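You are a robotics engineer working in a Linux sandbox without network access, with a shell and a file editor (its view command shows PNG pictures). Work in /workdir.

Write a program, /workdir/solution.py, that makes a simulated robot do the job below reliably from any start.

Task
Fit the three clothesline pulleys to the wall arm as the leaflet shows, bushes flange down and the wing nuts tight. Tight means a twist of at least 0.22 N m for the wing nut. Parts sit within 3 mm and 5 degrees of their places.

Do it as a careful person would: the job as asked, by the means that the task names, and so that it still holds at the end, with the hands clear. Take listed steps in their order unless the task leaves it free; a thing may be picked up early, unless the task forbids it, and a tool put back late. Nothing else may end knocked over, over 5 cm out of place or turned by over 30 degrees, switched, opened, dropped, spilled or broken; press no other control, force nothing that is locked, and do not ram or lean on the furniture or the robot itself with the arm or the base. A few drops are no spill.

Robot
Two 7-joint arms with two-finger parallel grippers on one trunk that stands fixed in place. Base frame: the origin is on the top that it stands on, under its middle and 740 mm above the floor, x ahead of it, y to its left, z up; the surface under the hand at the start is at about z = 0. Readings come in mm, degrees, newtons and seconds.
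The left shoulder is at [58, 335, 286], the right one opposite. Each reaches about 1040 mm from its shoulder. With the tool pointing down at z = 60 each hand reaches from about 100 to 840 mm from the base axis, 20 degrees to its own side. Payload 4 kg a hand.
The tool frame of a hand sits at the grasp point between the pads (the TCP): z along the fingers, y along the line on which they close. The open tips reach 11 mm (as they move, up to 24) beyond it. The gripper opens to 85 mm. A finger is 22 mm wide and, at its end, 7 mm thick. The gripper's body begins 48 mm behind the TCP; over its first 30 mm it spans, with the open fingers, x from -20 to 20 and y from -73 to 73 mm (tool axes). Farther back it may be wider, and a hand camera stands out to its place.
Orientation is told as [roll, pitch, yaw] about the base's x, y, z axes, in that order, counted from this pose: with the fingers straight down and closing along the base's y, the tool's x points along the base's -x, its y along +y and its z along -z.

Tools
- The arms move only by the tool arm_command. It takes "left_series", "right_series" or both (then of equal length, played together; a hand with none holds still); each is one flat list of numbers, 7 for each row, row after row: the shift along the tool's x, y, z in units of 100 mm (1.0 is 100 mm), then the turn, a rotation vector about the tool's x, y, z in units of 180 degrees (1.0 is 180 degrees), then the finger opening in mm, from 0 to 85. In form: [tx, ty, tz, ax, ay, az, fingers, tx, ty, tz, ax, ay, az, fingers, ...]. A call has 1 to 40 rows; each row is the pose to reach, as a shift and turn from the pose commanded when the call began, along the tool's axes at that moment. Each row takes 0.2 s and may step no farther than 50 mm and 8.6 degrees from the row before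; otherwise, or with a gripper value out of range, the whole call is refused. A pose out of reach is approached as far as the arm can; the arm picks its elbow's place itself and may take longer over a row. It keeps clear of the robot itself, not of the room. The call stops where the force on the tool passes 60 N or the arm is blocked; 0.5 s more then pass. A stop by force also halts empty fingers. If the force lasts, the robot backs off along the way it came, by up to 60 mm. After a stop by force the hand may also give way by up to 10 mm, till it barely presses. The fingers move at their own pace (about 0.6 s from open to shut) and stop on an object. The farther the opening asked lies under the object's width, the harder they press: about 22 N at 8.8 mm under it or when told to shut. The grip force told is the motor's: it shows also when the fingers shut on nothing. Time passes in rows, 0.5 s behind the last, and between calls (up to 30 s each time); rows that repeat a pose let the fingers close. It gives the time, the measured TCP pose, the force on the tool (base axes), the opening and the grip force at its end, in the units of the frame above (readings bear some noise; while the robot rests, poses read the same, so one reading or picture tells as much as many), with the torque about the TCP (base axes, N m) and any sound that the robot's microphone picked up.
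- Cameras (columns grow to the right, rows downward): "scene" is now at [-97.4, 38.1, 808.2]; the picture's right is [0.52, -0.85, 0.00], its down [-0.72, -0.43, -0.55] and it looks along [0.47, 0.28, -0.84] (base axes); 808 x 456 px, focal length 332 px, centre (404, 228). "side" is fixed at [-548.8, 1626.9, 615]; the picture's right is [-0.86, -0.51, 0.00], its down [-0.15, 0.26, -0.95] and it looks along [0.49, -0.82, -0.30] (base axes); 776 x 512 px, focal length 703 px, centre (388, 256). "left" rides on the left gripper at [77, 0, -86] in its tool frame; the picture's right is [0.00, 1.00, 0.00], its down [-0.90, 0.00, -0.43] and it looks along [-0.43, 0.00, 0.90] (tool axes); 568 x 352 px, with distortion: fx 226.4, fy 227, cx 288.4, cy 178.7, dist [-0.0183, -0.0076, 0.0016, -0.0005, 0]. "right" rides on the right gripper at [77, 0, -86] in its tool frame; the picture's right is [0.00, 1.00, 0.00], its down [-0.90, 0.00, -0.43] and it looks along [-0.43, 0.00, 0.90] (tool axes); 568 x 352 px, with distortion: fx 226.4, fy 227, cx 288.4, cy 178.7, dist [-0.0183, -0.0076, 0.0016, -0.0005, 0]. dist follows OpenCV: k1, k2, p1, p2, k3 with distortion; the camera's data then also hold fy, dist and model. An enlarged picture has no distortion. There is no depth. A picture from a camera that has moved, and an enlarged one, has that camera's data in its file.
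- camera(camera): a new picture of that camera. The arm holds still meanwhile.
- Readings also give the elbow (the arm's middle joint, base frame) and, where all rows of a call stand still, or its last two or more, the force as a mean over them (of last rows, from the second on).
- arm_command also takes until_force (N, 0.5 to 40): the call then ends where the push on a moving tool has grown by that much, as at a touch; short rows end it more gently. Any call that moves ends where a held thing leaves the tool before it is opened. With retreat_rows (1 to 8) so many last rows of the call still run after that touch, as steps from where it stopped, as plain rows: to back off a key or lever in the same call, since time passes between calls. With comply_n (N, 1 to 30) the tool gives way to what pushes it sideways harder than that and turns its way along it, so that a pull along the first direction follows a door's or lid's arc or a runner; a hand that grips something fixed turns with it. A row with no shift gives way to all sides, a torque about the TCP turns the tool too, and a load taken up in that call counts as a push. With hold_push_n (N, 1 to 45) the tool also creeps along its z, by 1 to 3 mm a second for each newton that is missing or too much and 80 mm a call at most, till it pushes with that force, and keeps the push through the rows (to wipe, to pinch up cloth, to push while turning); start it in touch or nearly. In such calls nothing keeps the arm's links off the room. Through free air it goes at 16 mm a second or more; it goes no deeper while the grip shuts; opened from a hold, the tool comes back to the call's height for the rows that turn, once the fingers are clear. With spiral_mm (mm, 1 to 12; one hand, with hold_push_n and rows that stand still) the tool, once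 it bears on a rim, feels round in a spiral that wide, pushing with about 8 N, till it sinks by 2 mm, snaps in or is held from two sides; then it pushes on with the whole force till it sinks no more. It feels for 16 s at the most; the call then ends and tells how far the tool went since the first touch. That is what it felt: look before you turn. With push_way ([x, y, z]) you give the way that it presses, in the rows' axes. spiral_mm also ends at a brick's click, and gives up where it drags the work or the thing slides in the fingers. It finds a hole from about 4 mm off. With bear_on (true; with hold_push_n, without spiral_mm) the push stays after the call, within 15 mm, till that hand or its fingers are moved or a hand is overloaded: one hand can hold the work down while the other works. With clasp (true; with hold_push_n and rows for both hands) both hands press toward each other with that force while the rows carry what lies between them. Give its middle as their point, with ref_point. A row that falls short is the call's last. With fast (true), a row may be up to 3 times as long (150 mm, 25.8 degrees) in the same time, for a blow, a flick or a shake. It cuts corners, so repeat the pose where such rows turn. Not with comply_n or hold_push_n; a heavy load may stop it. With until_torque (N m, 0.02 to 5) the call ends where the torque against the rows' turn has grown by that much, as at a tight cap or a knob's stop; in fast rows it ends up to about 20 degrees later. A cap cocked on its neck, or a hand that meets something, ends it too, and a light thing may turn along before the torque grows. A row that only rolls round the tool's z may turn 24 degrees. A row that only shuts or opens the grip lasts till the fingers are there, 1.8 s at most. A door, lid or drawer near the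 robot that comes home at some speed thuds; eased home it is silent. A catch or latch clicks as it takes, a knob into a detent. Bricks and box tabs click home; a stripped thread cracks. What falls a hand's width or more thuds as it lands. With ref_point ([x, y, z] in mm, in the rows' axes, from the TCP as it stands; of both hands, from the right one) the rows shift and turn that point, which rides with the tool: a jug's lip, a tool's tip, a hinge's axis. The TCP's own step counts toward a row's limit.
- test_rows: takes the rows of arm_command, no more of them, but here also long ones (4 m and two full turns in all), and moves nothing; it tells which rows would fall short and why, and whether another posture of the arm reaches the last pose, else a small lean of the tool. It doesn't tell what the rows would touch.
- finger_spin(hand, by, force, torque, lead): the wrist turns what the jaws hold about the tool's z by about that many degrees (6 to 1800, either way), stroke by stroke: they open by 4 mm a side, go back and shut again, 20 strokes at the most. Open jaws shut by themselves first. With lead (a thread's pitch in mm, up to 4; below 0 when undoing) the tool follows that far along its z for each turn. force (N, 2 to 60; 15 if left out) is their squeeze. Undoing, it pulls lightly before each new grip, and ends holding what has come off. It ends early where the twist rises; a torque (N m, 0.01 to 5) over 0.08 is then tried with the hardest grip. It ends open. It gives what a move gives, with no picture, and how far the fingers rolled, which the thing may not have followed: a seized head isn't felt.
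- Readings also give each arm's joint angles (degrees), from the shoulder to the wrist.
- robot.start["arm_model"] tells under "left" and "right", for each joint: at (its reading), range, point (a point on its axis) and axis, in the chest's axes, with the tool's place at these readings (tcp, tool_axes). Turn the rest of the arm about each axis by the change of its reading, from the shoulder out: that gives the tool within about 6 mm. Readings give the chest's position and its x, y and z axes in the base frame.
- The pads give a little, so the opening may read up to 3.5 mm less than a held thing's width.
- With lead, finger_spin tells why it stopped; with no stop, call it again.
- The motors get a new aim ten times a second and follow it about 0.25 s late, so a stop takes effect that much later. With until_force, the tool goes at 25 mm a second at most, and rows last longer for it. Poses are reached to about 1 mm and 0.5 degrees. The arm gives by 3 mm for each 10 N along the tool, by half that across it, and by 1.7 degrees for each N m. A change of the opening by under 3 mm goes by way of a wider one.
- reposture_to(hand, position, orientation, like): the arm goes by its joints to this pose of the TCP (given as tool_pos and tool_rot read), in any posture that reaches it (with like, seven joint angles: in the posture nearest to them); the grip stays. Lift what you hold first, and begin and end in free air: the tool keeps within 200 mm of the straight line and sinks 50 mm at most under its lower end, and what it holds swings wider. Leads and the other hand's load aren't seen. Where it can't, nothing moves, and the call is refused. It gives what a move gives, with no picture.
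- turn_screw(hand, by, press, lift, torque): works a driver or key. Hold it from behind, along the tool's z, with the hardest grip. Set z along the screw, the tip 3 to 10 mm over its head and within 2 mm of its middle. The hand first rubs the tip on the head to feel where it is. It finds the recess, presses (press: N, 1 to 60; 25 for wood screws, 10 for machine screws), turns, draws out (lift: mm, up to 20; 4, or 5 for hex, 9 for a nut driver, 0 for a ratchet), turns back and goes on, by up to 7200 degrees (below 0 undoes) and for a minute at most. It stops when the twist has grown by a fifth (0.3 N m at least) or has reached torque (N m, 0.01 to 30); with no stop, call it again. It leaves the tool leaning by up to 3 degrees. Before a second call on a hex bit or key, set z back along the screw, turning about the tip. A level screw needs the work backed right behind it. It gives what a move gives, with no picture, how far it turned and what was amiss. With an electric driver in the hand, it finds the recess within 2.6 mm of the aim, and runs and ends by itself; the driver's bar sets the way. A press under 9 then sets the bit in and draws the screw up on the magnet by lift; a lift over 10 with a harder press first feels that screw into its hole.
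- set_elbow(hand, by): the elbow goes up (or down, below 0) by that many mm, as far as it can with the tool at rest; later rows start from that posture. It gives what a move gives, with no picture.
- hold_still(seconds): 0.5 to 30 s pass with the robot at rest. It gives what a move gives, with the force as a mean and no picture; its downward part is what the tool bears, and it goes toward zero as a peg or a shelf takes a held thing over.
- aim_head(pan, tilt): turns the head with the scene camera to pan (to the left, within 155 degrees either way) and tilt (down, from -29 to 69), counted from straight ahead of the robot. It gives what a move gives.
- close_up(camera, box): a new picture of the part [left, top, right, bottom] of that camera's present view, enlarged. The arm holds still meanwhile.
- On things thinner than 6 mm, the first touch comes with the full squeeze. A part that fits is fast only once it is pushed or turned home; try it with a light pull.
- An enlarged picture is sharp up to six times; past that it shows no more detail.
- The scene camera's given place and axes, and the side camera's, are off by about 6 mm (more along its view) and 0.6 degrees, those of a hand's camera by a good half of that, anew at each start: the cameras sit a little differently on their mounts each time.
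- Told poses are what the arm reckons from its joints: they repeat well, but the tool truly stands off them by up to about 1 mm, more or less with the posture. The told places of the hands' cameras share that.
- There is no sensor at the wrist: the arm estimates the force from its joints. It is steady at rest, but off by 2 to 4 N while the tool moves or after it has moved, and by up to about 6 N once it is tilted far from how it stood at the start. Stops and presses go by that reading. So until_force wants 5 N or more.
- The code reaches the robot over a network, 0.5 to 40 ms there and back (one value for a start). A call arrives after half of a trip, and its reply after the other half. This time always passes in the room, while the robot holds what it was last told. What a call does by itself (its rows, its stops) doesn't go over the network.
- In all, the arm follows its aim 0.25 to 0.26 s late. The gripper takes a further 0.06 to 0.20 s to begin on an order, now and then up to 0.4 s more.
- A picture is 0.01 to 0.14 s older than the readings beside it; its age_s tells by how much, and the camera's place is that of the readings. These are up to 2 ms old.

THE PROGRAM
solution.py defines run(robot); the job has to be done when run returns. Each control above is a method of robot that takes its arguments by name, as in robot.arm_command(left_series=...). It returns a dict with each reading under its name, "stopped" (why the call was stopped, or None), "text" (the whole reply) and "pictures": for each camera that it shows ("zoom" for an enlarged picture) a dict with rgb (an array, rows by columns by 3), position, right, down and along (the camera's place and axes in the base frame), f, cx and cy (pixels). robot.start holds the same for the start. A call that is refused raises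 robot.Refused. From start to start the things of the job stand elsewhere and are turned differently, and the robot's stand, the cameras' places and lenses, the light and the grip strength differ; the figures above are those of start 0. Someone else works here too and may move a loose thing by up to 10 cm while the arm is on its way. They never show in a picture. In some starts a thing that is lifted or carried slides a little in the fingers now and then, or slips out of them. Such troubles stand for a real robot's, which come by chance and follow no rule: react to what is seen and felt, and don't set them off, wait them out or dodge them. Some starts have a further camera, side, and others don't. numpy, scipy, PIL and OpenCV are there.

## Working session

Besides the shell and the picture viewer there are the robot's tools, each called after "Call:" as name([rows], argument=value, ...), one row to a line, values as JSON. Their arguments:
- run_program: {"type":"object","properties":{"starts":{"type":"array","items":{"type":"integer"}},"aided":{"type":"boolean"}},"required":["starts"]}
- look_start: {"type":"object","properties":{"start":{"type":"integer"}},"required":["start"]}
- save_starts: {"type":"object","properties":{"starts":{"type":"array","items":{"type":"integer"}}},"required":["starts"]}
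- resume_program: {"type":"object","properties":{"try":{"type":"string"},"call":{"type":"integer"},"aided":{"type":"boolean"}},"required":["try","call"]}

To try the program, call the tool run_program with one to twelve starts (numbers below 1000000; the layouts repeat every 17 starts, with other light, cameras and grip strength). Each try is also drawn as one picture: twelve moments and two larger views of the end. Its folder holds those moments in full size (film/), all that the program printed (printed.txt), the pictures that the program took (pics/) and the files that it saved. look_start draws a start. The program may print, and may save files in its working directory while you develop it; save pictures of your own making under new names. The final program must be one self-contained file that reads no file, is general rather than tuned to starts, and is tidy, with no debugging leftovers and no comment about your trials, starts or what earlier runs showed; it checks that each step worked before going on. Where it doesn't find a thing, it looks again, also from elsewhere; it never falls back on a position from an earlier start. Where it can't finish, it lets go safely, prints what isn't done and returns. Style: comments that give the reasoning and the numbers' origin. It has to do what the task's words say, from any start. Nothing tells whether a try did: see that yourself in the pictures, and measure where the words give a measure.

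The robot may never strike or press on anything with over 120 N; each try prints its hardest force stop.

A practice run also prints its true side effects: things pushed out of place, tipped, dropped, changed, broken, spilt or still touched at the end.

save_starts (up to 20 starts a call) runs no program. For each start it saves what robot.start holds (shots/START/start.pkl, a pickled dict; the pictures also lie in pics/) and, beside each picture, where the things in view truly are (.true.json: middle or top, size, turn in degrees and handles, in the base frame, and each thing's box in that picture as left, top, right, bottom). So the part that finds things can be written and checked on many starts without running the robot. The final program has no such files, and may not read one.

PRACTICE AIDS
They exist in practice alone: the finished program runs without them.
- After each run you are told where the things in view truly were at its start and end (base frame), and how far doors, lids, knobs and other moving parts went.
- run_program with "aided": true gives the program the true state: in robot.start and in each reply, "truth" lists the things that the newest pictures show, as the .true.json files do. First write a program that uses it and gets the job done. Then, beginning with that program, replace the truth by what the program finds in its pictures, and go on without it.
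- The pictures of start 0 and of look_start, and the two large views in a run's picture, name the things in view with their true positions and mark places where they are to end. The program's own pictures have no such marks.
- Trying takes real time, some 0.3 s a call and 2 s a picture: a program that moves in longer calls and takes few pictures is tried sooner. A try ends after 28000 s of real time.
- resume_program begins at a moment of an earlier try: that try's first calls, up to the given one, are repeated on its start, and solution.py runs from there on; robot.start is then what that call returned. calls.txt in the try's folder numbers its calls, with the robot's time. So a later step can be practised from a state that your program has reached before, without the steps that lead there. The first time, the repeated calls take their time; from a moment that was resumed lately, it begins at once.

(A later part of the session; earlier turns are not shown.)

```bash
cd /workdir; cat src/75_finding.py src/80_survey.py
```

```text
# ---------------------------------------------------------------------------
# Finding things in pictures. The table is blue, and nothing on it is.
# ---------------------------------------------------------------------------

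LEAFLET_OUTLINE = np.array([(0, -1, 0), (0, -1, 0) + LEAFLET_TOP / LEAFLET_HALF_WIDTH,
                            (0, 1, 0) + LEAFLET_TOP / LEAFLET_HALF_WIDTH, (0, 1, 0)]) * LEAFLET_HALF_WIDTH
DECK_OUTLINE = np.array([(-180, -27, DECK_Z), (140, -27, DECK_Z), (140, 27, DECK_Z), (-180, 27, DECK_Z)])
GOOD_FIT = 0.45    # the support of a right model is 0.55 to 0.9, that of a wrong one about 0.3
SURE_FIT = 0.65    # no wrong model gets this far
FAIR_FIT = 0.34    # where a thread glitters or much is hidden, a right model's can be as low as 0.4
GOOD_CLUE = 0.25   # the clues to a part are 0.3 to 1.5, those of the bare table 0 to 0.3
# Bushes are orange and guards green: the mix of levels that shows it, and a limit halfway
# between the parts' values and the table's.
WARMTH = (1, 0, -1)
TINTS = {BUSHES: (WARMTH, 0.55), GUARDS: ((-1, 1, 0), 0.13)}
CELL = 4           # mm; the table is searched for clues at this spacing
# Leeways: what lies flat may shift and turn about the upright, what lies on its side may also
# rock a little, and what leans on something may lie anyhow.
FLAT, LYING, LEANING = (9, 9, 0.5, 0.2, 0.2, 5), (9, 9, 1, 4, 4, 5), (9, 9, 9, 10, 10, 10)


def blueness(levels):
    return levels @ (-1, -1, 2)


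def find_table(views):
    """The table's pose: the rectangle of its size, under the robot, that holds the most blue."""
    cell, half = 20, 1500
    x, y = np.meshgrid(span(half, cell), span(half, cell))
    ground = np.dstack([x, y, 0 * x])
    blue = np.array([view.sample(blueness(view.levels()), ground) for view in views])
    # What lies right before the robot is mostly table, and what lies far off is not.
    near = np.nanpercentile(blue[:, length(ground - 250 * X) < 350], 70)
    far = np.nanmedian(blue[:, length(ground) > 1100])
    votes = np.sign(np.nansum(np.sign(blue - (0.45 * near + 0.55 * far)), 0)).astype(np.float32)
    found = []
    for yaw in span(90, 1.5):
        pixels = (ground @ turn(yaw * Z).T)[..., :2].astype(np.float32) / cell + half / cell
        turned = cv2.remap(votes, pixels, None, cv2.INTER_LINEAR)
        shares = cv2.blur(turned, [2 * side // cell + 1 for side in TABLE_HALF])
        shares *= np.all(np.abs(ground[..., :2]) < TABLE_HALF, -1)
        found.append((shares.max(), upright(0, 0, 0, yaw) @ frame(ground.reshape(-1, 3)[shares.argmax()])))
    share, table = best_fit(found)
    # The robot stands near the free edge, so the wall is on the far side of the middle.
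    return share, table if table[:3, 3] @ table[:3, 0] > 0 else table @ upright(0, 0, 0, 180)


def find_leaflet(view, about, shifts, turns, band):
    yaws = heading(about[:3, 0]) + span(turns, 5)
    return find_outline(view, view.levels().mean(2), LEAFLET_OUTLINE, 0.3, yaws, apply(about, grid(band, *shifts)), band)


def find_deck(view, about, shifts):
    places = apply(about, grid(12, *shifts))
    return find_outline(view, -blueness(view.levels()), DECK_OUTLINE, 0.15, span(90, 4), places, 12)


def contrasts(view, table):
    """Each pixel's levels over those of the bare table round it."""
    rows, columns = np.indices(view.blocked.shape)
    ground = apply(inverse(table), view.on_level(np.dstack([columns, rows]), 0))
    bare = np.all(np.abs(ground[..., :2]) < TABLE_HALF, -1) & (view.blocked == 0)
    filled = np.where(bare[..., None], view.rgb, np.median(view.rgb[bare], 0) if bare.any() else 0)
    # The median spans at least 126 mm, twice the size of the largest part.
    around = cv2.medianBlur(shrunk(np.uint8(filled), 6 * max(view.scale, 1)), 21)
    return view.levels() - np.log(cv2.resize(around, tuple(view.size)) + 8.0)


def tinted(contrast, kind, share=1.0):
    """The pixels that have at least this share of the kind's tint."""
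    way, limit = TINTS[kind]
    return contrast @ way >= share * limit


def crookedness(view, contrast):
    """How strongly edges run more than one way near each pixel, as a shadow's or the deck's do not."""
    free = cv2.erode(1 - view.blocked, np.ones((11, 11)))
    gx, gy = (cv2.Sobel(np.float32(contrast.mean(2)), cv2.CV_32F, *order, scale=1 / 8) * free
              for order in ((1, 0), (0, 1)))
    xx, yy, xy = (cv2.GaussianBlur(product, (0, 0), 5 * view.scale) for product in (gx * gx, gy * gy, gx * gy))
    return np.sqrt(np.maximum((xx + yy) / 2 - np.hypot((xx - yy) / 2, xy), 0))


def likeliest(view, contrast, kind, area, half):
    """The strongest clue to a part of the kind within the half sizes round a pose, and its place."""
    blur = kind.radius() / 2
    if kind in TINTS:
        clues = tinted(contrast, kind)
    elif kind is SHEAVES:  # cream: warm even in the shade, bright even in glare, and not plain as the deck is
        clues = (contrast[..., 0] > np.where(contrast @ WARMTH > 0.1, -0.1, 0.35)) * 20 * crookedness(view, contrast)
    else:  # nuts mirror what is round them, and show only by their many edges
        clues, blur = 10 * crookedness(view, contrast), CELL
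    x, y = np.meshgrid(span(half[0], CELL), span(half[1], CELL))
    places = apply(area, np.dstack([x, y, np.full(x.shape, 0.7 * kind.height)]))
    clues = np.nan_to_num(view.sample(clues, places)) * (view.pixels_per_mm(places) > 0.35)
    clues = cv2.GaussianBlur(clues, (0, 0), blur / CELL)
    return clues.max(), places.reshape(-1, 3)[clues.argmax()]


def come_to_rest(view, kind, pose, level):
    """The part as it must lie if it is seen at this pose, with its axes named in one fixed way."""
    if kind is SHEAVES and tilt(pose) > 90:  # it is the same both ways up
        pose = pose @ frame(kind.height * Z, turn(180 * X))
    if tilt(pose) < 8:
        pose = levelled(pose)
    elif tilt(pose) > 172:
        pose = levelled(pose @ frame(axes=turn(180 * X))) @ frame(axes=turn(180 * X))
    # Its size tells its distance only roughly; unless it lies on something else, the level tells it.
    above, ray = apply(pose, kind.shape.corners)[:, 2].min() - level, pose[:3, 3] - view.eye
    if above < 6:
        pose = shifted(pose, -ray * above / ray[2])
    # The pads close along a level line. That suits a round part's y, and any other that is nearly level.
    roll = wrapped(heading(pose[2, :3]), kind.period or 360)
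    return Part(kind, pose @ upright(0, 0, 0, roll) if not kind.period or abs(roll) < 16 else pose)


def find_resting(view, kind, axes, place, level):
    """Looks for the part near the place, with these axes or any turn of them about the upright."""
    leeway, turns = (FLAT, kind.turns(90)) if axes[2, 2] ** 2 > 0.99 else (LYING, [180 * Z])
    return locate(view, kind.shape, kind.lying(axes, place, level), (20 * X, 20 * Y), leeway, turns)


def find_leaning(view, kind, place, level):
    """Looks for the part near the place, tipped in any way."""
    rolls = (0, 45, 90, 135) if kind.period else [0]
    poses = [kind.lying(turn(bearing * Z) @ tipped(angle, roll), place, level) for bearing, angle, roll
             in itertools.product(range(0, 360, 15), range(0, 91 if kind is SHEAVES else 181, 15), rolls)]
    step = kind.radius() / 10
    rough = search(view, kind.shape, poses, grid(step, 20 * X, 20 * Y), step)[:8]
    return best_fit(locate(view, kind.shape, pose, (5 * step * X, 5 * step * Y), LEANING, 6 * np.eye(3))
                    for _, pose in rough)


def identify(view, kind, point, world, thorough):
    """The part of the kind that stands near the point or, if thorough, lies there anyhow; else None."""
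    def place_on(level):
        return view.on_level(view.project(point), level + kind.height / 2)

    def gap_to(solids, level):
        return gaps(np.r_[place_on(level), 0], solids)

    if thorough and kind in TINTS:
        # Among so many poses, some would fit the edges of other things.
        own = cv2.medianBlur(np.uint8(tinted(contrasts(view, world.table), kind, 0.7)), 5)
        view.heeded = np.float32(cv2.distanceTransform(1 - own, cv2.DIST_L2, 3) < 3 * view.scale)
    on_deck = thorough and gap_to(world.wall_arm_solids()[:1], DECK_Z) < kind.height / 2 + 1
    level, fits = DECK_Z * on_deck, []
    for axes in kind.rests if thorough else kind.rests[:1]:
        fits.append(find_resting(view, kind, axes, place_on(level), level))
        if fits[-1][0] > SURE_FIT:
            break
    else:
        others = world.wall_arm_solids() + world.leaflet_solids()
        others += [part.solid() for part in world.loose if length(part.middle() - point) > 1]
        if thorough and gap_to(others, level) < kind.radius() + HAND_ERROR:
            support, pose = find_leaning(view, kind, place_on(level), level)
            fits.append((support - 0.1, pose))
    support, pose = best_fit(fits)
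    return come_to_rest(view, kind, pose, level) if support > GOOD_FIT else None


# ---------------------------------------------------------------------------
# Looking: keeps the world's record true to what the cameras show.
# ---------------------------------------------------------------------------


class Survey:
    def __init__(self, link, world, mover):
        self.link, self.world, self.mover = link, world, mover
        self.head = link.readings["head pan, tilt"]
        self.cells = grid(25, (TABLE_HALF[0] - 25) * X, (TABLE_HALF[1] - 25) * Y)  # in the table's frame
        self.promise = np.ones(len(self.cells))  # how much a look at each cell is worth
        self.astray = set()                      # kinds of which a part may have tumbled

    def block_robot(self, sight, stance=None):
        """Blocks the robot as it stands, or as it would with one arm at the stance."""
        balls = [stance.balls if stance and stance.arm is arm else arm.balls() for arm in self.mover.arms]
        sight.block_balls(np.vstack([TRUNK_BALLS, *balls]), 4)
        return sight

    def block_furniture(self, sight):
        """Blocks the leaflet and all that rises above the deck."""
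        for box in self.world.leaflet_solids(self.world.doubt) + self.world.wall_arm_solids()[1:]:
            sight.block(points_in(box, HAND_ERROR / 2))
        return sight

    # --- The room and the wall arm ---

    def head_view(self, pan):
        self.link.call("aim_head", pan=float(self.head[0] + pan), tilt=float(self.head[1]))
        rows, columns = self.link.robot.start["pictures"]["scene"]["rgb"].shape[:2]
        reply = self.link.call("close_up", camera="scene", box=[0, 0, columns, rows])
        return self.block_robot(View(reply["pictures"]["zoom"]))

    def find_room(self):
        """Finds table, leaflet and wall arm roughly, with the head."""
        for arm in self.mover.arms:  # above the leaflet, wherever it stands
            arm.move(shifted(arm.aim, Z * max(LEAFLET_TOP[2] + 110 - arm.aim[2, 3], 0)), stride=30.0)
        views = [self.head_view(pan) for pan in (-50, 50, 0)]
        share, table = find_table(views)
        whole = (TABLE_HALF[0] * X, TABLE_HALF[1] * Y)
        for view in reversed(views):
            leaflet_score, leaflet = find_leaflet(view, table, whole, 45, 16)
            view.block(apply(leaflet, LEAFLET_OUTLINE))
            deck_score, deck = find_deck(view, table, whole)
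            if share > 0.25 and min(leaflet_score, deck_score) > 0.5:
                self.world.table, self.world.leaflet, self.world.wall_arm = table, leaflet, deck
                self.expect_near(deck, 400)
                return
        self.head = (self.head[0] + 20, self.head[1] - 4)
        raise Trouble("table, leaflet and wall arm are not all seen")

    def go_to_see(self, worth):
        """Takes a hand to the high posture whose sight is worth most for its time.

        Returns that arm, or None if no sight is worth anything.
        """
        stances = []
        for arm in self.mover.arms:
            for stance in self.mover.airy_stances(arm, (280, 430, 580), (-120, -60, 0, 60, 120)):
                value = worth(self.block_robot(arm.camera.sight(stance.pose), stance))
                if value > 0:
                    stances.append(stance._replace(cost=(40 + self.mover.effort(stance)) / value))
        return self.mover.travel(stances, lambda stance: stance.cost).arm if stances else None

    def overview(self, points):
        """A hand's picture that shows as many of these points as may be."""
        arm = self.go_to_see(lambda sight: (sight.sees(points, 25).mean() ** 2
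                                            * min(sight.pixels_per_mm(points).min(), 0.45)))
        if arm is None:
            raise Trouble("no hand can get a view of the work")
        return self.block_robot(arm.camera.whole())

    def measure_leaflet(self):
        outline = apply(self.world.leaflet, LEAFLET_OUTLINE)
        view = self.overview(np.vstack([np.linspace(a, b, 5) for a, b in zip(outline, np.roll(outline, 1, 0))]))
        score, leaflet = find_leaflet(view, self.world.leaflet, (60 * X, 60 * Y), 5, 12)
        if score < 0.5:
            raise Trouble("the leaflet is not seen well")
        self.world.leaflet, self.world.doubt = leaflet, HAND_ERROR

    def measure_wall_arm(self):
        """Finds the wall arm from above. It may have been moved by 100 mm since it was last seen."""
        world = self.world
        view = self.overview(apply(world.wall_arm, grid(50, 200 * X, 50 * Y) - 20 * X))
        view.block(apply(world.leaflet, LEAFLET_OUTLINE))
        score, deck = find_deck(view, world.wall_arm, (160 * X, 130 * Y))
        # The deck is the same both ways round, and the wall plate tells its ends apart. Fitted
        # parts drown that out and blur the deck's ends, but by then the way round is known.
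        ways, least = [deck, deck @ upright(-40, 0, 0, 180)], GOOD_FIT
        if any(world.fitted):
            ways, least = [max(ways, key=lambda way: way[:3, 0] @ world.wall_arm[:3, 0])], FAIR_FIT
        support, pose = best_fit(locate(view, world.assembly(), way, (48 * way[:3, 0], 12 * way[:3, 1]),
                                        (9, 9, 0.5, 0.1, 0.1, 2)) for way in ways)
        if score < 0.4 or support < least:
            raise Trouble("the wall arm is not seen well")
        world.wall_arm, world.wall_arm_sure = upright(*pose[:2, 3], 0, heading(pose[:3, 0])), True

    def refit_wall_arm(self, arm, index):
        """From above a stud: the deck's edges give the wall arm's turn, and that stud its place."""
        world, axes = self.world, self.world.wall_arm[:3, :3]
        view = self.block_robot(arm.camera.whole())
        for part in world.stacks():
            view.block(points_in(part.solid(), 2))
        support, pose = locate(view, WALL_ARM, world.wall_arm, [10 * axes[:, 1]], (0.1, 3, 0.3, 0.1, 0.1, 2), axes=axes)
        if support > GOOD_FIT:  # else too little of the deck shows, and the stud alone decides
            world.wall_arm = upright(*pose[:2, 3], 0, heading(pose[:3, 0]))

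        def anchor(shape, pose, shifts, screens):
            view = arm.camera.around(apply(pose, shape.middle), shape.radius + 22)
            support, found = locate(view, shape, pose, shifts, (9, 9, 0.1, 0.1, 0.1, 1),
                                    screens=[arm.finger_screen(), arm.held().screen(), *screens])
            if support > FAIR_FIT:
                world.wall_arm = shifted(world.wall_arm, (found - pose)[:3, 3] * (1, 1, 0))
            return support > FAIR_FIT

        # The top part is easy to find but has 1 mm of play; then the stud's end is not mistaken.
        shifts = (12 * axes[:, 0], 4 * axes[:, 1])
        if world.fitted[index]:
            self.trust_wall_arm(anchor(*world.stack(index)[-1].screen(), shifts, [(STUD, world.stud(index))]))
            anchor(STUD, world.stud(index), (1.5 * X, 1.5 * Y), [part.screen() for part in world.stack(index)])
        else:
            self.trust_wall_arm(anchor(STUD, world.stud(index), shifts, []))

    def trust_wall_arm(self, seen):
        if not seen:
            self.world.wall_arm_sure = False
            raise Trouble("the wall arm is not where it was")

    # --- Loose parts ---

    def expect_near(self, pose, reach):
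        """Makes all the table worth a look again, and most of all what lies within reach of the pose."""
        distances = length((apply(self.world.table, self.cells) - pose[:3, 3])[:, :2])
        self.promise = np.maximum(self.promise, 1 + 50 * np.exp(-(distances / reach) ** 2))

    def misses(self, kind):
        """Whether a part of the kind is needed that is neither known to lie somewhere nor held."""
        held = [arm.load for arm in self.mover.arms if arm.load and arm.load.kind is kind]
        return len(self.world.of_kind(kind) + held) < len(self.world.lacking(kind))

    def lose(self, part):
        """Notes that the part has fallen or been moved, and may now lie anyhow."""
        self.world.loose = [other for other in self.world.loose if other is not part]
        self.astray.add(part.kind)
        self.expect_near(part.pose, 120)

    def covered(self, sight):
        """The cells of the table on which a part would show well."""
        points = apply(self.world.table, self.cells) + 10 * Z
        return sight.sees(points, 20) & (sight.pixels_per_mm(points) > 0.4)

    def scan(self, arm):
        """Adds to the record the missing parts that this hand sees, and any that has come near it."""
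        world = self.world
        view = self.block_furniture(self.block_robot(arm.camera.whole()))
        self.promise[self.covered(view)] = 0
        contrast, blocked = contrasts(view, world.table), view.blocked
        for kind in filter(world.lacking, KINDS):
            thorough, view.blocked = kind in self.astray and self.misses(kind), blocked.copy()
            if not thorough:
                view.block(points_in(world.wall_arm_solids()[0], HAND_ERROR / 2))
            for _ in range(7):
                for part in world.loose:
                    view.block(points_in(part.solid(), 5))
                area = world.table, np.subtract(TABLE_HALF, 15 if thorough else 60)
                if not self.misses(kind):
                    area = upright(*arm.aim[:2, 3]), (80, 80)
                clue, place = likeliest(view, contrast, kind, *area)
                if clue < GOOD_CLUE * (0.8 if thorough else 1):
                    break
                view.block(place + grid(16, 16 * X, 16 * Y))
                self.note(identify(arm.camera.around(place, 55), kind, place, world, thorough))

    def note(self, part):
        world = self.world
        if part is None or any(length(part.middle() - known.middle()) < 15 for known in world.loose):
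            return
        index = world.stud_through(part)
        if index is None:
            world.loose.append(part)
        elif index in world.lacking(part.kind):
            world.unchecked.add(index)

    def search(self, kind):
        """Looks over the table until all parts of the kind are known, or all of it is seen."""
        world = self.world
        while self.misses(kind) and not world.unchecked:
            before = self.promise.sum()
            arm = self.go_to_see(lambda sight: self.promise[self.covered(self.block_furniture(sight))].sum())
            if arm:
                self.scan(arm)
            if self.misses(kind) and self.promise.sum() > before - 5:
                self.lose(Part(kind, world.wall_arm))
                if not world.of_kind(kind):
                    world.unchecked.update(world.lacking(kind))
                    raise Trouble(f"no {kind.name} is to be seen")
                return

    def refit_loose(self, arm, part):
        view = arm.camera.around(part.middle(), part.kind.radius() + 25)
        seen = identify(view, part.kind, part.middle(), self.world, part.kind in self.astray)
        if seen is None:
            self.lose(part)
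            raise Trouble(f"the {part.kind.name} is no longer there")
        part.pose = seen.pose

    def calibrate(self, arm):
        """Finds where the hand's camera truly sits, from one part seen from three sides."""
        world, hand = self.world, hand_balls(arm.opening())
        parts = [part for part in world.loose if part.stands()] + [top for index in range(3) for top in world.stack(index)[-1:]]
        for part in sorted(parts, key=lambda part: apart(part.pose, arm.pose()) + 5 * part.pose[2, 3]):
            routes = [[hover_over(part.pose @ upright(0, 0, 0, yaw + more) @ frame(axes=FINGERS_DOWN), hand)
                       for more in (0, 0, 45, 90, 135, 180)] for yaw in range(0, 360, 30)]
            stances = self.mover.stances(arm, routes, arm.opening(), [])
            if stances:
                break
        else:
            raise Trouble(f"the {arm.hand} hand has no part to adjust its camera on")
        self.mover.travel(stances)
        sightings = []
        for angle in (0, 90, 90):
            if angle:
                arm.roll(-angle)
            view = arm.camera.around(part.middle(), part.kind.radius() + 22)
            support, pose = locate(view, part.kind.shape, part.pose, (16 * X, 16 * Y), (9, 9, 9, 0.3, 0.3, 5),
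                                   part.kind.turns(8), [arm.finger_screen()])
            if support < GOOD_FIT:
                self.trust_wall_arm(part.stands())
                self.lose(part)
                raise Trouble(f"the {part.kind.name} is no longer there")
            sightings.append((view.told, apply(inverse(view.pose), pose[:3, 3])))

        def misses(guess):
            # Over so small a range of distances, a turn of the camera acts as a shift does.
            place = np.r_[guess[3:], part.pose[2, 3]]
            return np.concatenate([apply(told, guess[:3] + seen) - place for told, seen in sightings])

        fit = least_squares(misses, np.r_[0, 0, 0, part.pose[:2, 3]])
        if length(fit.fun.reshape(-1, 3)[:, :2]).max() > 1.2:
            raise Trouble("the three views of a part do not agree")
        arm.camera.mounting, arm.camera.calibrated = frame(fit.x[:3]), True

    # --- Parts in the fingers and on the studs ---

    def refit_load(self, arm):
        """Measures how the part sits in the fingers. It can slide and tip only between the pads."""
        part, axes, screens = arm.held(), arm.pose()[:3, :3], [arm.finger_screen()]
        view = arm.camera.around(part.middle(), part.kind.radius() + 16)
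        shape, (x, y, z) = part.kind.shape, axes.T
        firm = locate(view, shape, part.pose, (4 * x, y), (3, 1, 0.1, 0.2, 0.2, 2), screens=screens, axes=axes)
        slid = locate(view, shape, part.pose, (12 * x, y, 12 * z), (3, 1, 3, 1, 6, 2), [40 * y], screens, axes)
        support, pose = best_fit([firm, (slid[0] - 0.05, slid[1])])
        if support < GOOD_FIT:
            raise Trouble(f"the {part.kind.name} does not sit as it should in the fingers")
        arm.load.pose = inverse(arm.pose()) @ pose

    def find_on_stud(self, arm, index, part, turns, height_leeway):
        """The pose in the stud's frame at which this part of it is seen, or None if it is not."""
        stud, kind = self.world.stud(index), part.kind
        view = arm.camera.around(apply(stud, part.middle()), kind.radius() + 14)
        screens = [arm.finger_screen(), (STUD, stud)]
        screens += [other.screen() for other in self.world.stack(index) if other.kind is not kind]
        support, pose = locate(view, kind.shape, stud @ part.pose, (8 * X, 8 * Y), (4, 4, height_leeway, 0.5, 0.5, 5),
                               kind.turns(turns), screens)
        return inverse(stud) @ pose if support > GOOD_FIT and apart(pose, stud) < 8 else None

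    def inspect_stud(self, arm, index):
        """Records a part that is newly on the stud, as fitted if it sits right; tells whether there is one."""
        world, kind = self.world, self.world.next_kind(index)
        pose = self.find_on_stud(arm, index, Part(kind, upright(0, 0, kind.seat_z)), 90, 3)
        if pose is None:
            return False
        world.unchecked.discard(index)
        yaw = heading(pose[:3, 0])
        # A guard that is not square to the deck stands on it, 7 mm too high.
        if kind is NUTS or (pose[2, 3] < kind.seat_z + 4 and (kind is not GUARDS or abs(wrapped(yaw, 180)) < 5)):
            height = np.clip(pose[2, 3], NUT_TIGHT_Z, kind.seat_z) if kind is NUTS else kind.seat_z
            world.fitted[index].append(Part(kind, upright(0, 0, height, yaw)))
        else:
            world.loose.append(Part(kind, world.stud(index) @ pose))
            self.astray.add(kind)
        return True

    def doubt_nut(self, index, reason):
        """Ends the step, to look anew for the wall arm and for the nut on this stud."""
        self.world.fitted[index].pop()
        self.world.unchecked.add(index)
        self.world.wall_arm_sure = False
        raise Trouble(reason)

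    def follow_nut(self, arm, index, turns):
        """Looks where the nut is now. That shows, too, if the wall arm has given way a little."""
        world, nut = self.world, self.world.fitted[index][-1]
        pose = self.find_on_stud(arm, index, nut, turns, 0.5)
        if pose is None:
            self.doubt_nut(index, "the wing nut is not seen on its stud")
        world.wall_arm = world.wall_arm @ frame(pose[:3, 3] * (1, 1, 0))
        nut.pose = upright(0, 0, np.clip(pose[2, 3], NUT_TIGHT_Z, NUTS.seat_z), heading(pose[:3, 0]))
```

```bash
cd /workdir; cat src/90_job.py
```

```text
# ---------------------------------------------------------------------------
# The job.
# ---------------------------------------------------------------------------

# The hand leans only where it could not reach otherwise, or to stand up a part that has tumbled.
LEANS = (0, -5, 5, -10, 10, -17, 17, -25, 25, -33, 33, -40)
STUD_LEAN, MOST_LEAN = 26, 63
RELAY_COST = 30.0   # seconds for putting a part down and taking it anew
SET_BACK = 45.0     # so far back, a held part does not hide the stud from the hand's camera
MOST_SLIDE = 42.0   # the wall arm has to end within 50 mm of where it stood
HUB_WIDTH = 18.0
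PASS_WINGS = 56.0   # the opening at which the fingers go round the 41 mm wings
STROKE = 210.0      # a half turn, and the play of the wings between the pads
TIGHT = 0.4         # N m: the 0.22 that is asked for, and three times the measurement's noise

# A way of holding a part and, if it is to be put down, the axes that it is to have then.
Way = namedtuple("Way", "arm load cost rest", defaults=[None])


def tool_poses(place, load, most_lean=MOST_LEAN):
    """The tool's poses with its load at the place, for each turn that leaves the part the same."""
    poses = [place @ upright(0, 0, 0, yaw) @ inverse(load.pose) for yaw in load.kind.yaws()]
    return [pose for pose in poses if angle_between(pose[:3, 2], -Z) < most_lean]


def by_cost(way):
    return way.cost


class Planner:
    """Works out where and how the hands can work. It moves nothing."""

    def __init__(self, world, mover):
        self.world, self.mover = world, mover

    def pick_stances(self, arm, load, part):
        routes = [descent(pose, hand_balls(load.opening())) for pose in tool_poses(part.pose, load)]
        clutter = self.world.clutter_solids(but_part=part, but_stud=self.world.stud_through(part))
        return self.mover.stances(arm, routes, load.opening(), clutter)

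    def stud_stances(self, arm, load, index):
        kind, stud = load.kind, self.world.stud(index, load.kind.seat_z)
        carried, routes = carried_balls(load.opening(), load), []
        for yaw in range(0, 180, 15) if kind is NUTS else [0]:
            for pose in tool_poses(stud @ upright(0, 0, 0, yaw), load, STUD_LEAN):
                routes.append(descent(pose, carried, SET_BACK))
                if kind is NUTS:  # it gets a quarter turn before it is let go
                    routes[-1] += [turned_about(pose, stud[:3, 3], angle * Z) for angle in (-45, -90)]
        return self.mover.stances(arm, routes, load.opening(), self.world.clutter_solids(but_stud=index), load)

    def table_stances(self, arm, load, rest, near, suits):
        """Stances for putting the load down in the open, with the axes of the rest, as suits(part) wants."""
        world, kind = self.world, load.kind
        spots = apply(world.table, grid(50, (TABLE_HALF[0] - 100) * X, (TABLE_HALF[1] - 100) * Y))
        balls = np.c_[spots + 15 * Z, np.full(len(spots), kind.radius())]
        free = np.minimum(gaps(balls, world.clutter_solids() + world.room_solids()) - 40,
                          ball_gaps(balls, TRUNK_BALLS) - 80)
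        spots = sorted(spots[free > 0], key=lambda spot: length(spot - (near + world.wall_arm[:3, 3]) / 2))
        bearings = range(0, 360 if rest[2, 2] < 0.99 else kind.period or 1, 45)
        carried = carried_balls(load.opening(), load)
        for spot, bearing in itertools.product(spots[:60], bearings):
            place = kind.lying(turn(bearing * Z) @ rest, spot)
            routes = [descent(pose, carried) for pose in tool_poses(place, load, MOST_LEAN + 10)]
            found = self.mover.stances(arm, routes, load.opening(), world.clutter_solids(), load)
            if cheapest(found) < 5 and suits(Part(kind, place)):
                return found
        return []

    def turning_stances(self, arms, index, shift=0 * X):
        """Stances whose pose is the end of a stroke, and whose hover is above its beginning."""
        world = replace(self.world, wall_arm=shifted(self.world.wall_arm, shift))
        routes = []
        for yaw in range(0, 360, 15):
            # The tips stay clear of the guard, and well below the hub's top at 11 mm.
            end = world.stud(index, NUT_TIGHT_Z + 3.5 + tip_reach(HUB_WIDTH)) @ frame(axes=turn(yaw * Z) @ FINGERS_DOWN)
            stroke = [end @ upright(0, 0, 0, -angle) for angle in np.linspace(0, STROKE, 9)]
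            routes.append([hover_over(stroke[-1], hand_balls(PASS_WINGS)), *stroke])
        return [stance._replace(cost=2 * stance.cost) for arm in arms
                for stance in self.mover.stances(arm, routes, PASS_WINGS, world.clutter_solids(but_stud=index))]

    def best_shift(self):
        """The shift of the wall arm that best lets the hands turn the nuts that are left."""
        def drawback(shift):
            return length(shift) / 5 + max(cheapest(self.turning_stances(self.mover.arms, index, shift))
                                           for index in set(range(3)) - self.world.tight)

        def is_free(shift):
            rim = apply(self.world.wall_arm, [*(grid(15, 165 * X, 30 * Y) - 20 * X), *(grid(15, 45 * Y) - 180 * X)])
            balls = np.c_[rim + shift + 10 * Z, np.full(len(rim), 10)]
            others = self.world.room_solids() + [part.solid() for part in self.world.loose]
            return min(gaps(balls, others).min(), ball_gaps(balls, TRUNK_BALLS).min()) > 0

        if drawback(0 * X) < 15:
            return 0 * X
        shifts = [shift for shift in grid(10, 40 * X, 40 * Y)
                  if length(shift) > 15 and length(self.world.slid + shift) < MOST_SLIDE and is_free(shift)]
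        return min([0 * X, *shifts], key=drawback)

    def deck_stances(self, shift):
        """Stances for sliding the wall arm. The fingers take the deck halfway between two studs."""
        routes = []
        for x, yaw in itertools.product((-52, 52), (0, 180)):
            pose = self.world.wall_arm @ upright(x, 0, 3 + tip_reach(54), yaw) @ frame(axes=FINGERS_DOWN)
            routes.append(descent(pose, hand_balls(76.0)) + descent(shifted(pose, shift), hand_balls(76.0)))
        return [stance for arm in self.mover.arms
                for stance in self.mover.stances(arm, routes, 76.0, [part.solid() for part in self.world.loose])]

    def pairing(self, kind):
        """Pairs the standing parts with the studs. Returns the easiest pair as (part, stud, way to
        take it, way to fit it), or None. If the two ways differ, the part is put down between."""
        parts, studs = [part for part in self.world.of_kind(kind) if part.stands()], self.world.lacking(kind)
        if not parts:
            return None
        for leans in (LEANS[:1], LEANS):
            loads = {lean: kind.grip(kind.holds[0], lean) for lean in leans}
            ways = [Way(arm, load, 0.04 * lean ** 2 + self.mover.switch_cost(arm))
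                    for arm in self.mover.arms for lean, load in loads.items() if load]
            extra = np.array([way.cost for way in ways])
            taking = np.array([[cheapest(self.pick_stances(arm, load, part)) for arm, load, *_ in ways] for part in parts])
            fitting = np.array([[cheapest(self.stud_stances(arm, load, index)) for arm, load, *_ in ways] for index in studs])
            # For each part, stud, way to take and way to fit.
            costs = (taking + extra)[:, None, :, None] + fitting[:, None] + (1 - np.eye(len(ways))) * (RELAY_COST + extra)
            best = costs.min((2, 3))
            pairs = list(zip(*linear_sum_assignment(best)))
            if max(best[pair] for pair in pairs) < 10:
                break
        k, m = min(pairs, key=lambda pair: best[pair])
        take, fit = np.unravel_index(costs[k, m].argmin(), costs.shape[2:])
        return (parts[k], studs[m], ways[take], ways[fit]) if best[k, m] < IMPOSSIBLE else None

    def ways(self, part, load, cost, rest):
        ways = [Way(arm, load, cost + cheapest(self.pick_stances(arm, load, part)) + self.mover.switch_cost(arm), rest)
                for arm in self.mover.arms]
        return [way for way in ways if way.cost < IMPOSSIBLE]

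    def regrips(self, part, rest):
        """The ways to take the part, as it lies, so that it can be left to lie with the axes of the rest."""
        kind, ways = part.kind, []
        for hold, lean in itertools.product(kind.holds, range(-180, 180, 6)):
            wrist = turn(hold.yaw * Z) @ turn(lean * Y) @ Z  # the way to it, in the part's frame
            axes = rest
            if rest is kind.rests[0]:  # where the hand would lean by over 25 degrees, the part's slack helps
                slack = np.clip(lean - np.clip(lean, -25, 25), -kind.slack, kind.slack)
                axes = tipped(-slack, -hold.yaw)
            ups = [max((lie[2] @ turn(yaw * Z) for yaw in kind.yaws()), key=wrist.dot)
                   for lie in (part.pose[:3, :3], axes)]
            leans = np.array([angle_between(up, wrist) for up in ups])
            load = leans.max() < MOST_LEAN and kind.grip(hold, lean, ups)
            if load:
                ways += self.ways(part, load, leans @ leans / 200 + 10 * (hold is not kind.holds[0]), axes)
        return ways

    def pinches(self, part):
        """The ways to take the part from straight above, wherever the pads would face each other on it."""
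        points, ways = apply(part.pose, part.kind.shape.filling()), []
        for yaw, aside, share in itertools.product(range(0, 180, 15), (0, -7, 7), (0, 0.5)):
            axes = turn(yaw * Z)
            local = (points - points.mean(0) * (1, 1, 0)) @ axes
            tips_z = local[:, 2].min() + TIP_GAP + share * np.ptp(local[:, 2])
            between = local[(np.abs(local[:, 0] - aside) < PAD_HALF_WIDTH) & (local[:, 2] > tips_z)]
            if len(between) < 50:
                continue
            first, last = (between[side * between[:, 1] > (side * between[:, 1]).max() - 2].mean(0) for side in (-1, 1))
            width, skew = np.ptp(between[:, 1]) + 1, angle_between(last - first, Y)
            if skew < 25 and width + FINGER_SPARE < 85:  # 25 degrees lie well within the pads' friction
                middle = points.mean(0) * (1, 1, 0) + axes @ (aside, (first + last)[1] / 2, tips_z + tip_reach(width))
                for way_round in (0, 180):
                    tool = frame(middle, turn((yaw + way_round) * Z) @ FINGERS_DOWN)
                    load = Load(part.kind, inverse(tool) @ part.pose, width)
                    ways += self.ways(part, load, skew / 3 + abs(aside) / 2 + 8 * share, part.pose[:3, :3])
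        return ways


class Job:
    def __init__(self, robot):
        link = Link(robot)
        self.world = World()
        self.arms = [Arm(link, "left"), Arm(link, "right")]
        self.mover = Mover(self.world, self.arms)
        self.survey = Survey(link, self.world, self.mover)
        self.planner = Planner(self.world, self.mover)

    # --- Handling parts ---

    def pick(self, way, part):
        arm, load, name = way.arm, way.load, part.kind.name
        if not arm.camera.calibrated:
            self.survey.calibrate(arm)

        def look(arm):
            self.survey.refit_loose(arm, part)
            self.survey.scan(arm)

        arm.set_fingers(load.opening())
        stance = self.mover.approach(lambda: self.planner.pick_stances(arm, load, part), look)
        if arm.feel(stance.hover, stance.pose) and arm.pose()[2, 3] > stance.pose[2, 3] + 3:
            self.world.wall_arm_sure = False
            self.survey.lose(part)
            raise Trouble(f"the fingers met something above the {name}")
        # A part that has tumbled may well turn in the closing fingers.
        if not arm.close_on(load.width) and (part.stands() or arm.opening() < 3):
            self.survey.lose(part)
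            raise Trouble(f"the fingers did not close on the {name}")
        self.world.loose.remove(part)
        arm.load = replace(load)
        self.mover.rise(arm)

    def let_go(self, arm):
        arm.release()
        self.mover.rise(arm)

    def put_down(self, arm, rest=None, suits=bool):
        """Puts the held part on a free spot: with the axes of the rest, or else as it hangs."""
        kind, near = arm.load.kind, arm.aim[:3, 3]
        if rest is None:
            rest = kind.rests[0] if tilt(arm.held().pose) < 25 else arm.held().pose[:3, :3]

        def look(arm):
            self.survey.scan(arm)
            with suppress(Trouble):  # however it sits, the table is found by touch
                self.survey.refit_load(arm)

        stance = self.mover.approach(lambda: self.planner.table_stances(arm, arm.load, rest, near, suits), look)
        if not arm.feel(stance.hover, shifted(stance.pose, 6 * Z)):
            arm.feel(shifted(stance.pose, -1.5 * Z), stride=2.5)
        if arm.pose()[2, 3] > stance.pose[2, 3] + 20:
            raise Trouble(f"the {kind.name} met something above the table")
        pose = stance.pose @ arm.load.pose
        if tilt(pose) < kind.slack + 5:
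            pose = kind.lying(levelled(pose)[:3, :3], apply(pose, kind.shape.middle))
        self.world.loose.append(Part(kind, pose))
        self.let_go(arm)

    def rescue(self, part):
        """Brings a part that lies awkwardly a step nearer to standing in the open; tells whether it can.

        The part is stood up if one grip will do for that. Else it is laid on its side where the next
        grip will, or just taken out into the open.
        """
        planner, (standing, on_side) = self.planner, part.kind.rests[:2]
        plans = ((partial(planner.regrips, part, standing), bool),
                 (partial(planner.regrips, part, on_side), lambda placed: planner.regrips(placed, standing)),
                 (partial(planner.pinches, part), bool))
        for ways, suits in plans:
            for way in sorted(ways(), key=by_cost)[:3]:
                if planner.table_stances(way.arm, way.load, way.rest, part.middle(), suits):
                    self.pick(way, part)
                    self.put_down(way.arm, way.rest, suits)
                    return True
        return False

    def mount(self, arm, index):
        """Puts the held part on the stud."""
        kind, world = arm.load.kind, self.world

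        def look(arm):
            self.survey.refit_wall_arm(arm, index)
            self.survey.refit_load(arm)

        for _ in range(3):
            stance = self.mover.approach(lambda: self.planner.stud_stances(arm, arm.load, index), look)
            entry = shifted(stance.pose, Z * (STUD_TOP_Z + 4 - kind.seat_z))
            world.unchecked.add(index)
            arm.move(hover_over(stance.pose, arm.carried_balls()), entry, stride=10.0)
            arm.settle()
            arm.feel(entry, shifted(stance.pose, -1.5 * Z), stride=2.5)
            if arm.held().pose[2, 3] < kind.seat_z + 1.8:
                break
            self.mover.rise(arm)
        else:
            raise Trouble(f"the {kind.name} does not go onto the stud")
        arm.load = None  # it is the stud's now, whatever happens next
        if kind is NUTS:
            arm.swing(world.stud(index)[:3, 3], -90)
        self.let_go(arm)
        if not self.survey.inspect_stud(arm, index):
            self.survey.lose(Part(kind, world.stud(index)))
            raise Trouble(f"the {kind.name} is not seen on its stud")

    def check_stud(self, index):
        """Takes a look at a stud on which a part may have come to sit."""
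        kind = self.world.next_kind(index)
        loads = filter(None, (kind.grip(kind.holds[0], lean) for lean in (0, -20, 20)))
        stances = [stance for load, arm in itertools.product(loads, self.arms) if arm.camera.calibrated
                   for stance in self.planner.stud_stances(arm, load, index)]
        self.world.unchecked.discard(index)
        arm = self.mover.travel(stances).arm
        arm.set_fingers(85)
        self.survey.inspect_stud(arm, index)

    def fit_one(self, kind):
        world = self.world
        self.survey.search(kind)
        if world.unchecked or any(self.rescue(part) for part in world.of_kind(kind) if not part.stands()):
            return
        if kind is NUTS and self.shift_wall_arm():
            return
        pair = self.planner.pairing(kind)
        if pair is None:
            if not any(self.rescue(part) for part in world.of_kind(kind) if part.stands()):
                # The record may be wrong about what is in the way.
                world.loose, world.wall_arm_sure = [], False
                self.survey.lose(Part(kind, world.wall_arm))
                raise Trouble(f"no {kind.name} can be brought to a stud")
            return
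        part, index, taker, fitter = pair
        self.pick(taker, part)
        if fitter is taker:
            self.mount(taker.arm, index)
        else:
            self.put_down(taker.arm, kind.rests[0],
                          lambda placed: cheapest(self.planner.pick_stances(fitter.arm, fitter.load, placed)) < 4)

    # --- Tightening ---

    def shift_wall_arm(self):
        """Slides the wall arm a little if a stud is too near the robot or the leaflet for turning
        a nut on it. Tells whether it did."""
        shift = self.planner.best_shift()
        if not shift.any():
            return False
        stance = self.mover.travel(self.planner.deck_stances(shift))
        arm, self.world.wall_arm_sure = stance.arm, False
        arm.set_fingers(76.0)
        if arm.feel(stance.hover, stance.pose) or not arm.close_on(54):
            raise Trouble("the fingers did not close on the wall arm")
        self.world.slid = self.world.slid + shift
        arm.move(shifted(arm.aim, shift), stride=3.0)
        self.let_go(arm)
        return True

    def twist(self, arm, stroke, idle):
        """Turns the gripped nut by the stroke at the most and lets go; returns the angle and the last twist.

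        The torque reading is off by up to 0.5 N m and wanders as the arm moves; idle is about what
        it reads with no load. The true twist is what it drops by as the fingers open.
        """
        start = heading(arm.aim[:3, 0])

        def turned():
            return wrapped(start - heading(arm.aim[:3, 0]) - 90) + 90

        # Pressed down with about 10 N, the light wall arm holds on to the table rather than turn along.
        arm.move(shifted(arm.aim, -4.5 * Z))
        if arm.roll(stroke, until_torque=0.25):
            arm.move(shifted(arm.aim, -4.5 * Z))  # the stop has ended the push
            # The hub may slip for 25 degrees before the pads meet the wings.
            torques = [idle]
            while len(torques) <= 12 and turned() < stroke and np.mean(torques[-2:]) < idle + TIGHT + 0.15:
                arm.roll(3)
                torques.append(arm.torque())
        loaded = arm.torque()
        arm.release()
        return turned(), loaded - arm.torque()

    def tighten(self, index):
        """Runs the nut down by half turns. It is held by its hub with the wings across the
        pads, whose edges then drive the wings; held by its tips it would slip at 0.2 N m."""
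        world, nut = self.world, self.world.fitted[index][-1]
        if self.shift_wall_arm():
            return
        best = min(self.planner.turning_stances(self.arms, index), key=self.mover.effort, default=None)
        if best is None:
            raise Trouble("no hand can turn the wing nut")
        arm = best.arm
        if not arm.camera.calibrated:
            self.survey.calibrate(arm)
        arm.set_fingers(PASS_WINGS)
        end = self.mover.approach(lambda: self.planner.turning_stances([arm], index),
                                  lambda _: self.survey.follow_nut(arm, index, 90)).pose
        seat, idle = world.stud(index, NUT_TIGHT_Z), []

        def before_end(axis):
            return heading(axis) - heading(end[:3, 1])

        # The nut has about 13 half turns to go, and some strokes end early.
        for _ in range(30):
            pose = world.stud(index) @ nut.pose
            now = wrapped(before_end(arm.aim[:3, 1]) - 105) + 105
            if arm.feel(shifted(end, (pose - seat)[:3, 3]) @ upright(0, 0, 0, -now)):
                self.survey.doubt_nut(index, "the fingers met something beside the wing nut")
            # A stroke under 50 degrees could not tighten. The closing pads push the wings into line.
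            stroke = min((before_end(pose[:3, 0]) - 50) % 180 + 50, STROKE)
            idle.append(arm.torque())
            arm.roll(now - stroke)
            if not arm.close_on(HUB_WIDTH):
                self.survey.doubt_nut(index, "the fingers did not close on the wing nut's hub")
            turned, twist = self.twist(arm, stroke, np.mean(idle))
            nut.pose = upright(0, 0, -PITCH * turned / 360, -turned) @ nut.pose
            self.survey.follow_nut(arm, index, 45)
            if twist > TIGHT:
                if nut.pose[2, 3] > NUT_TIGHT_Z + 3:
                    self.survey.doubt_nut(index, "the wing nut sticks above its seat")
                world.tight.add(index)
                world.wall_arm_sure = False  # the last twist may have turned it
                return
        raise Trouble("the wing nut does not get tight")

    # --- The order of things ---

    def free_hand(self, arm):
        """Lets go of all but a carried part, and comes up."""
        if arm.has_lost_load():
            self.survey.lose(arm.held())
            arm.load = None
        if not arm.load and arm.fingers == 0:
            self.let_go(arm)
        self.mover.rise(arm)

    def next_step(self):
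        """What is to be done next, or None if the job is done."""
        world = self.world
        if world.table is None:
            return self.survey.find_room
        if world.doubt > HAND_ERROR:
            return self.survey.measure_leaflet
        if len(world.tight) == 3:
            return None
        if not world.wall_arm_sure:
            return self.survey.measure_wall_arm
        steps = [partial(self.put_down, arm) for arm in self.arms if arm.load]
        steps += [partial(self.check_stud, index) for index in world.unchecked]
        steps += [partial(self.tighten, index) for index in set(range(3)) - set(world.lacking(NUTS)) - world.tight]
        steps += [partial(self.fit_one, kind) for kind in KINDS if world.lacking(kind)]
        return steps[0]

    def work(self):
        """Takes one step after another: about 25 if nothing goes wrong."""
        troubles = 0
        for _ in range(90):
            try:
                for arm in self.arms:
                    self.free_hand(arm)
                step = self.next_step()
                if step is None or troubles > 25:
                    return
                step()
            except Trouble as trouble:
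                print(f"Trying anew: {trouble}.")
                troubles += 1
                self.mover.shun_last()

    def withdraw(self, arm):
        with suppress(Trouble):
            self.free_hand(arm)
            if arm.load:
                self.put_down(arm)
        with suppress(Trouble):
            if arm.aim[2, 3] < 2 * HOVER_Z:
                self.mover.travel(self.mover.airy_stances(arm, (280, 400), [0]))

    def report(self):
        undone = [f"{kind.name} on stud {index + 1}" for kind in KINDS for index in self.world.lacking(kind)]
        undone += [f"tightening stud {index + 1}" for index in range(3) if index not in self.world.tight]
        print("Not done: " + ", ".join(undone) + "." if undone else "All three pulleys are fitted and tight.")


def run(robot):
    job = Job(robot)
    job.work()
    for arm in job.arms:
        job.withdraw(arm)
    job.report()
```

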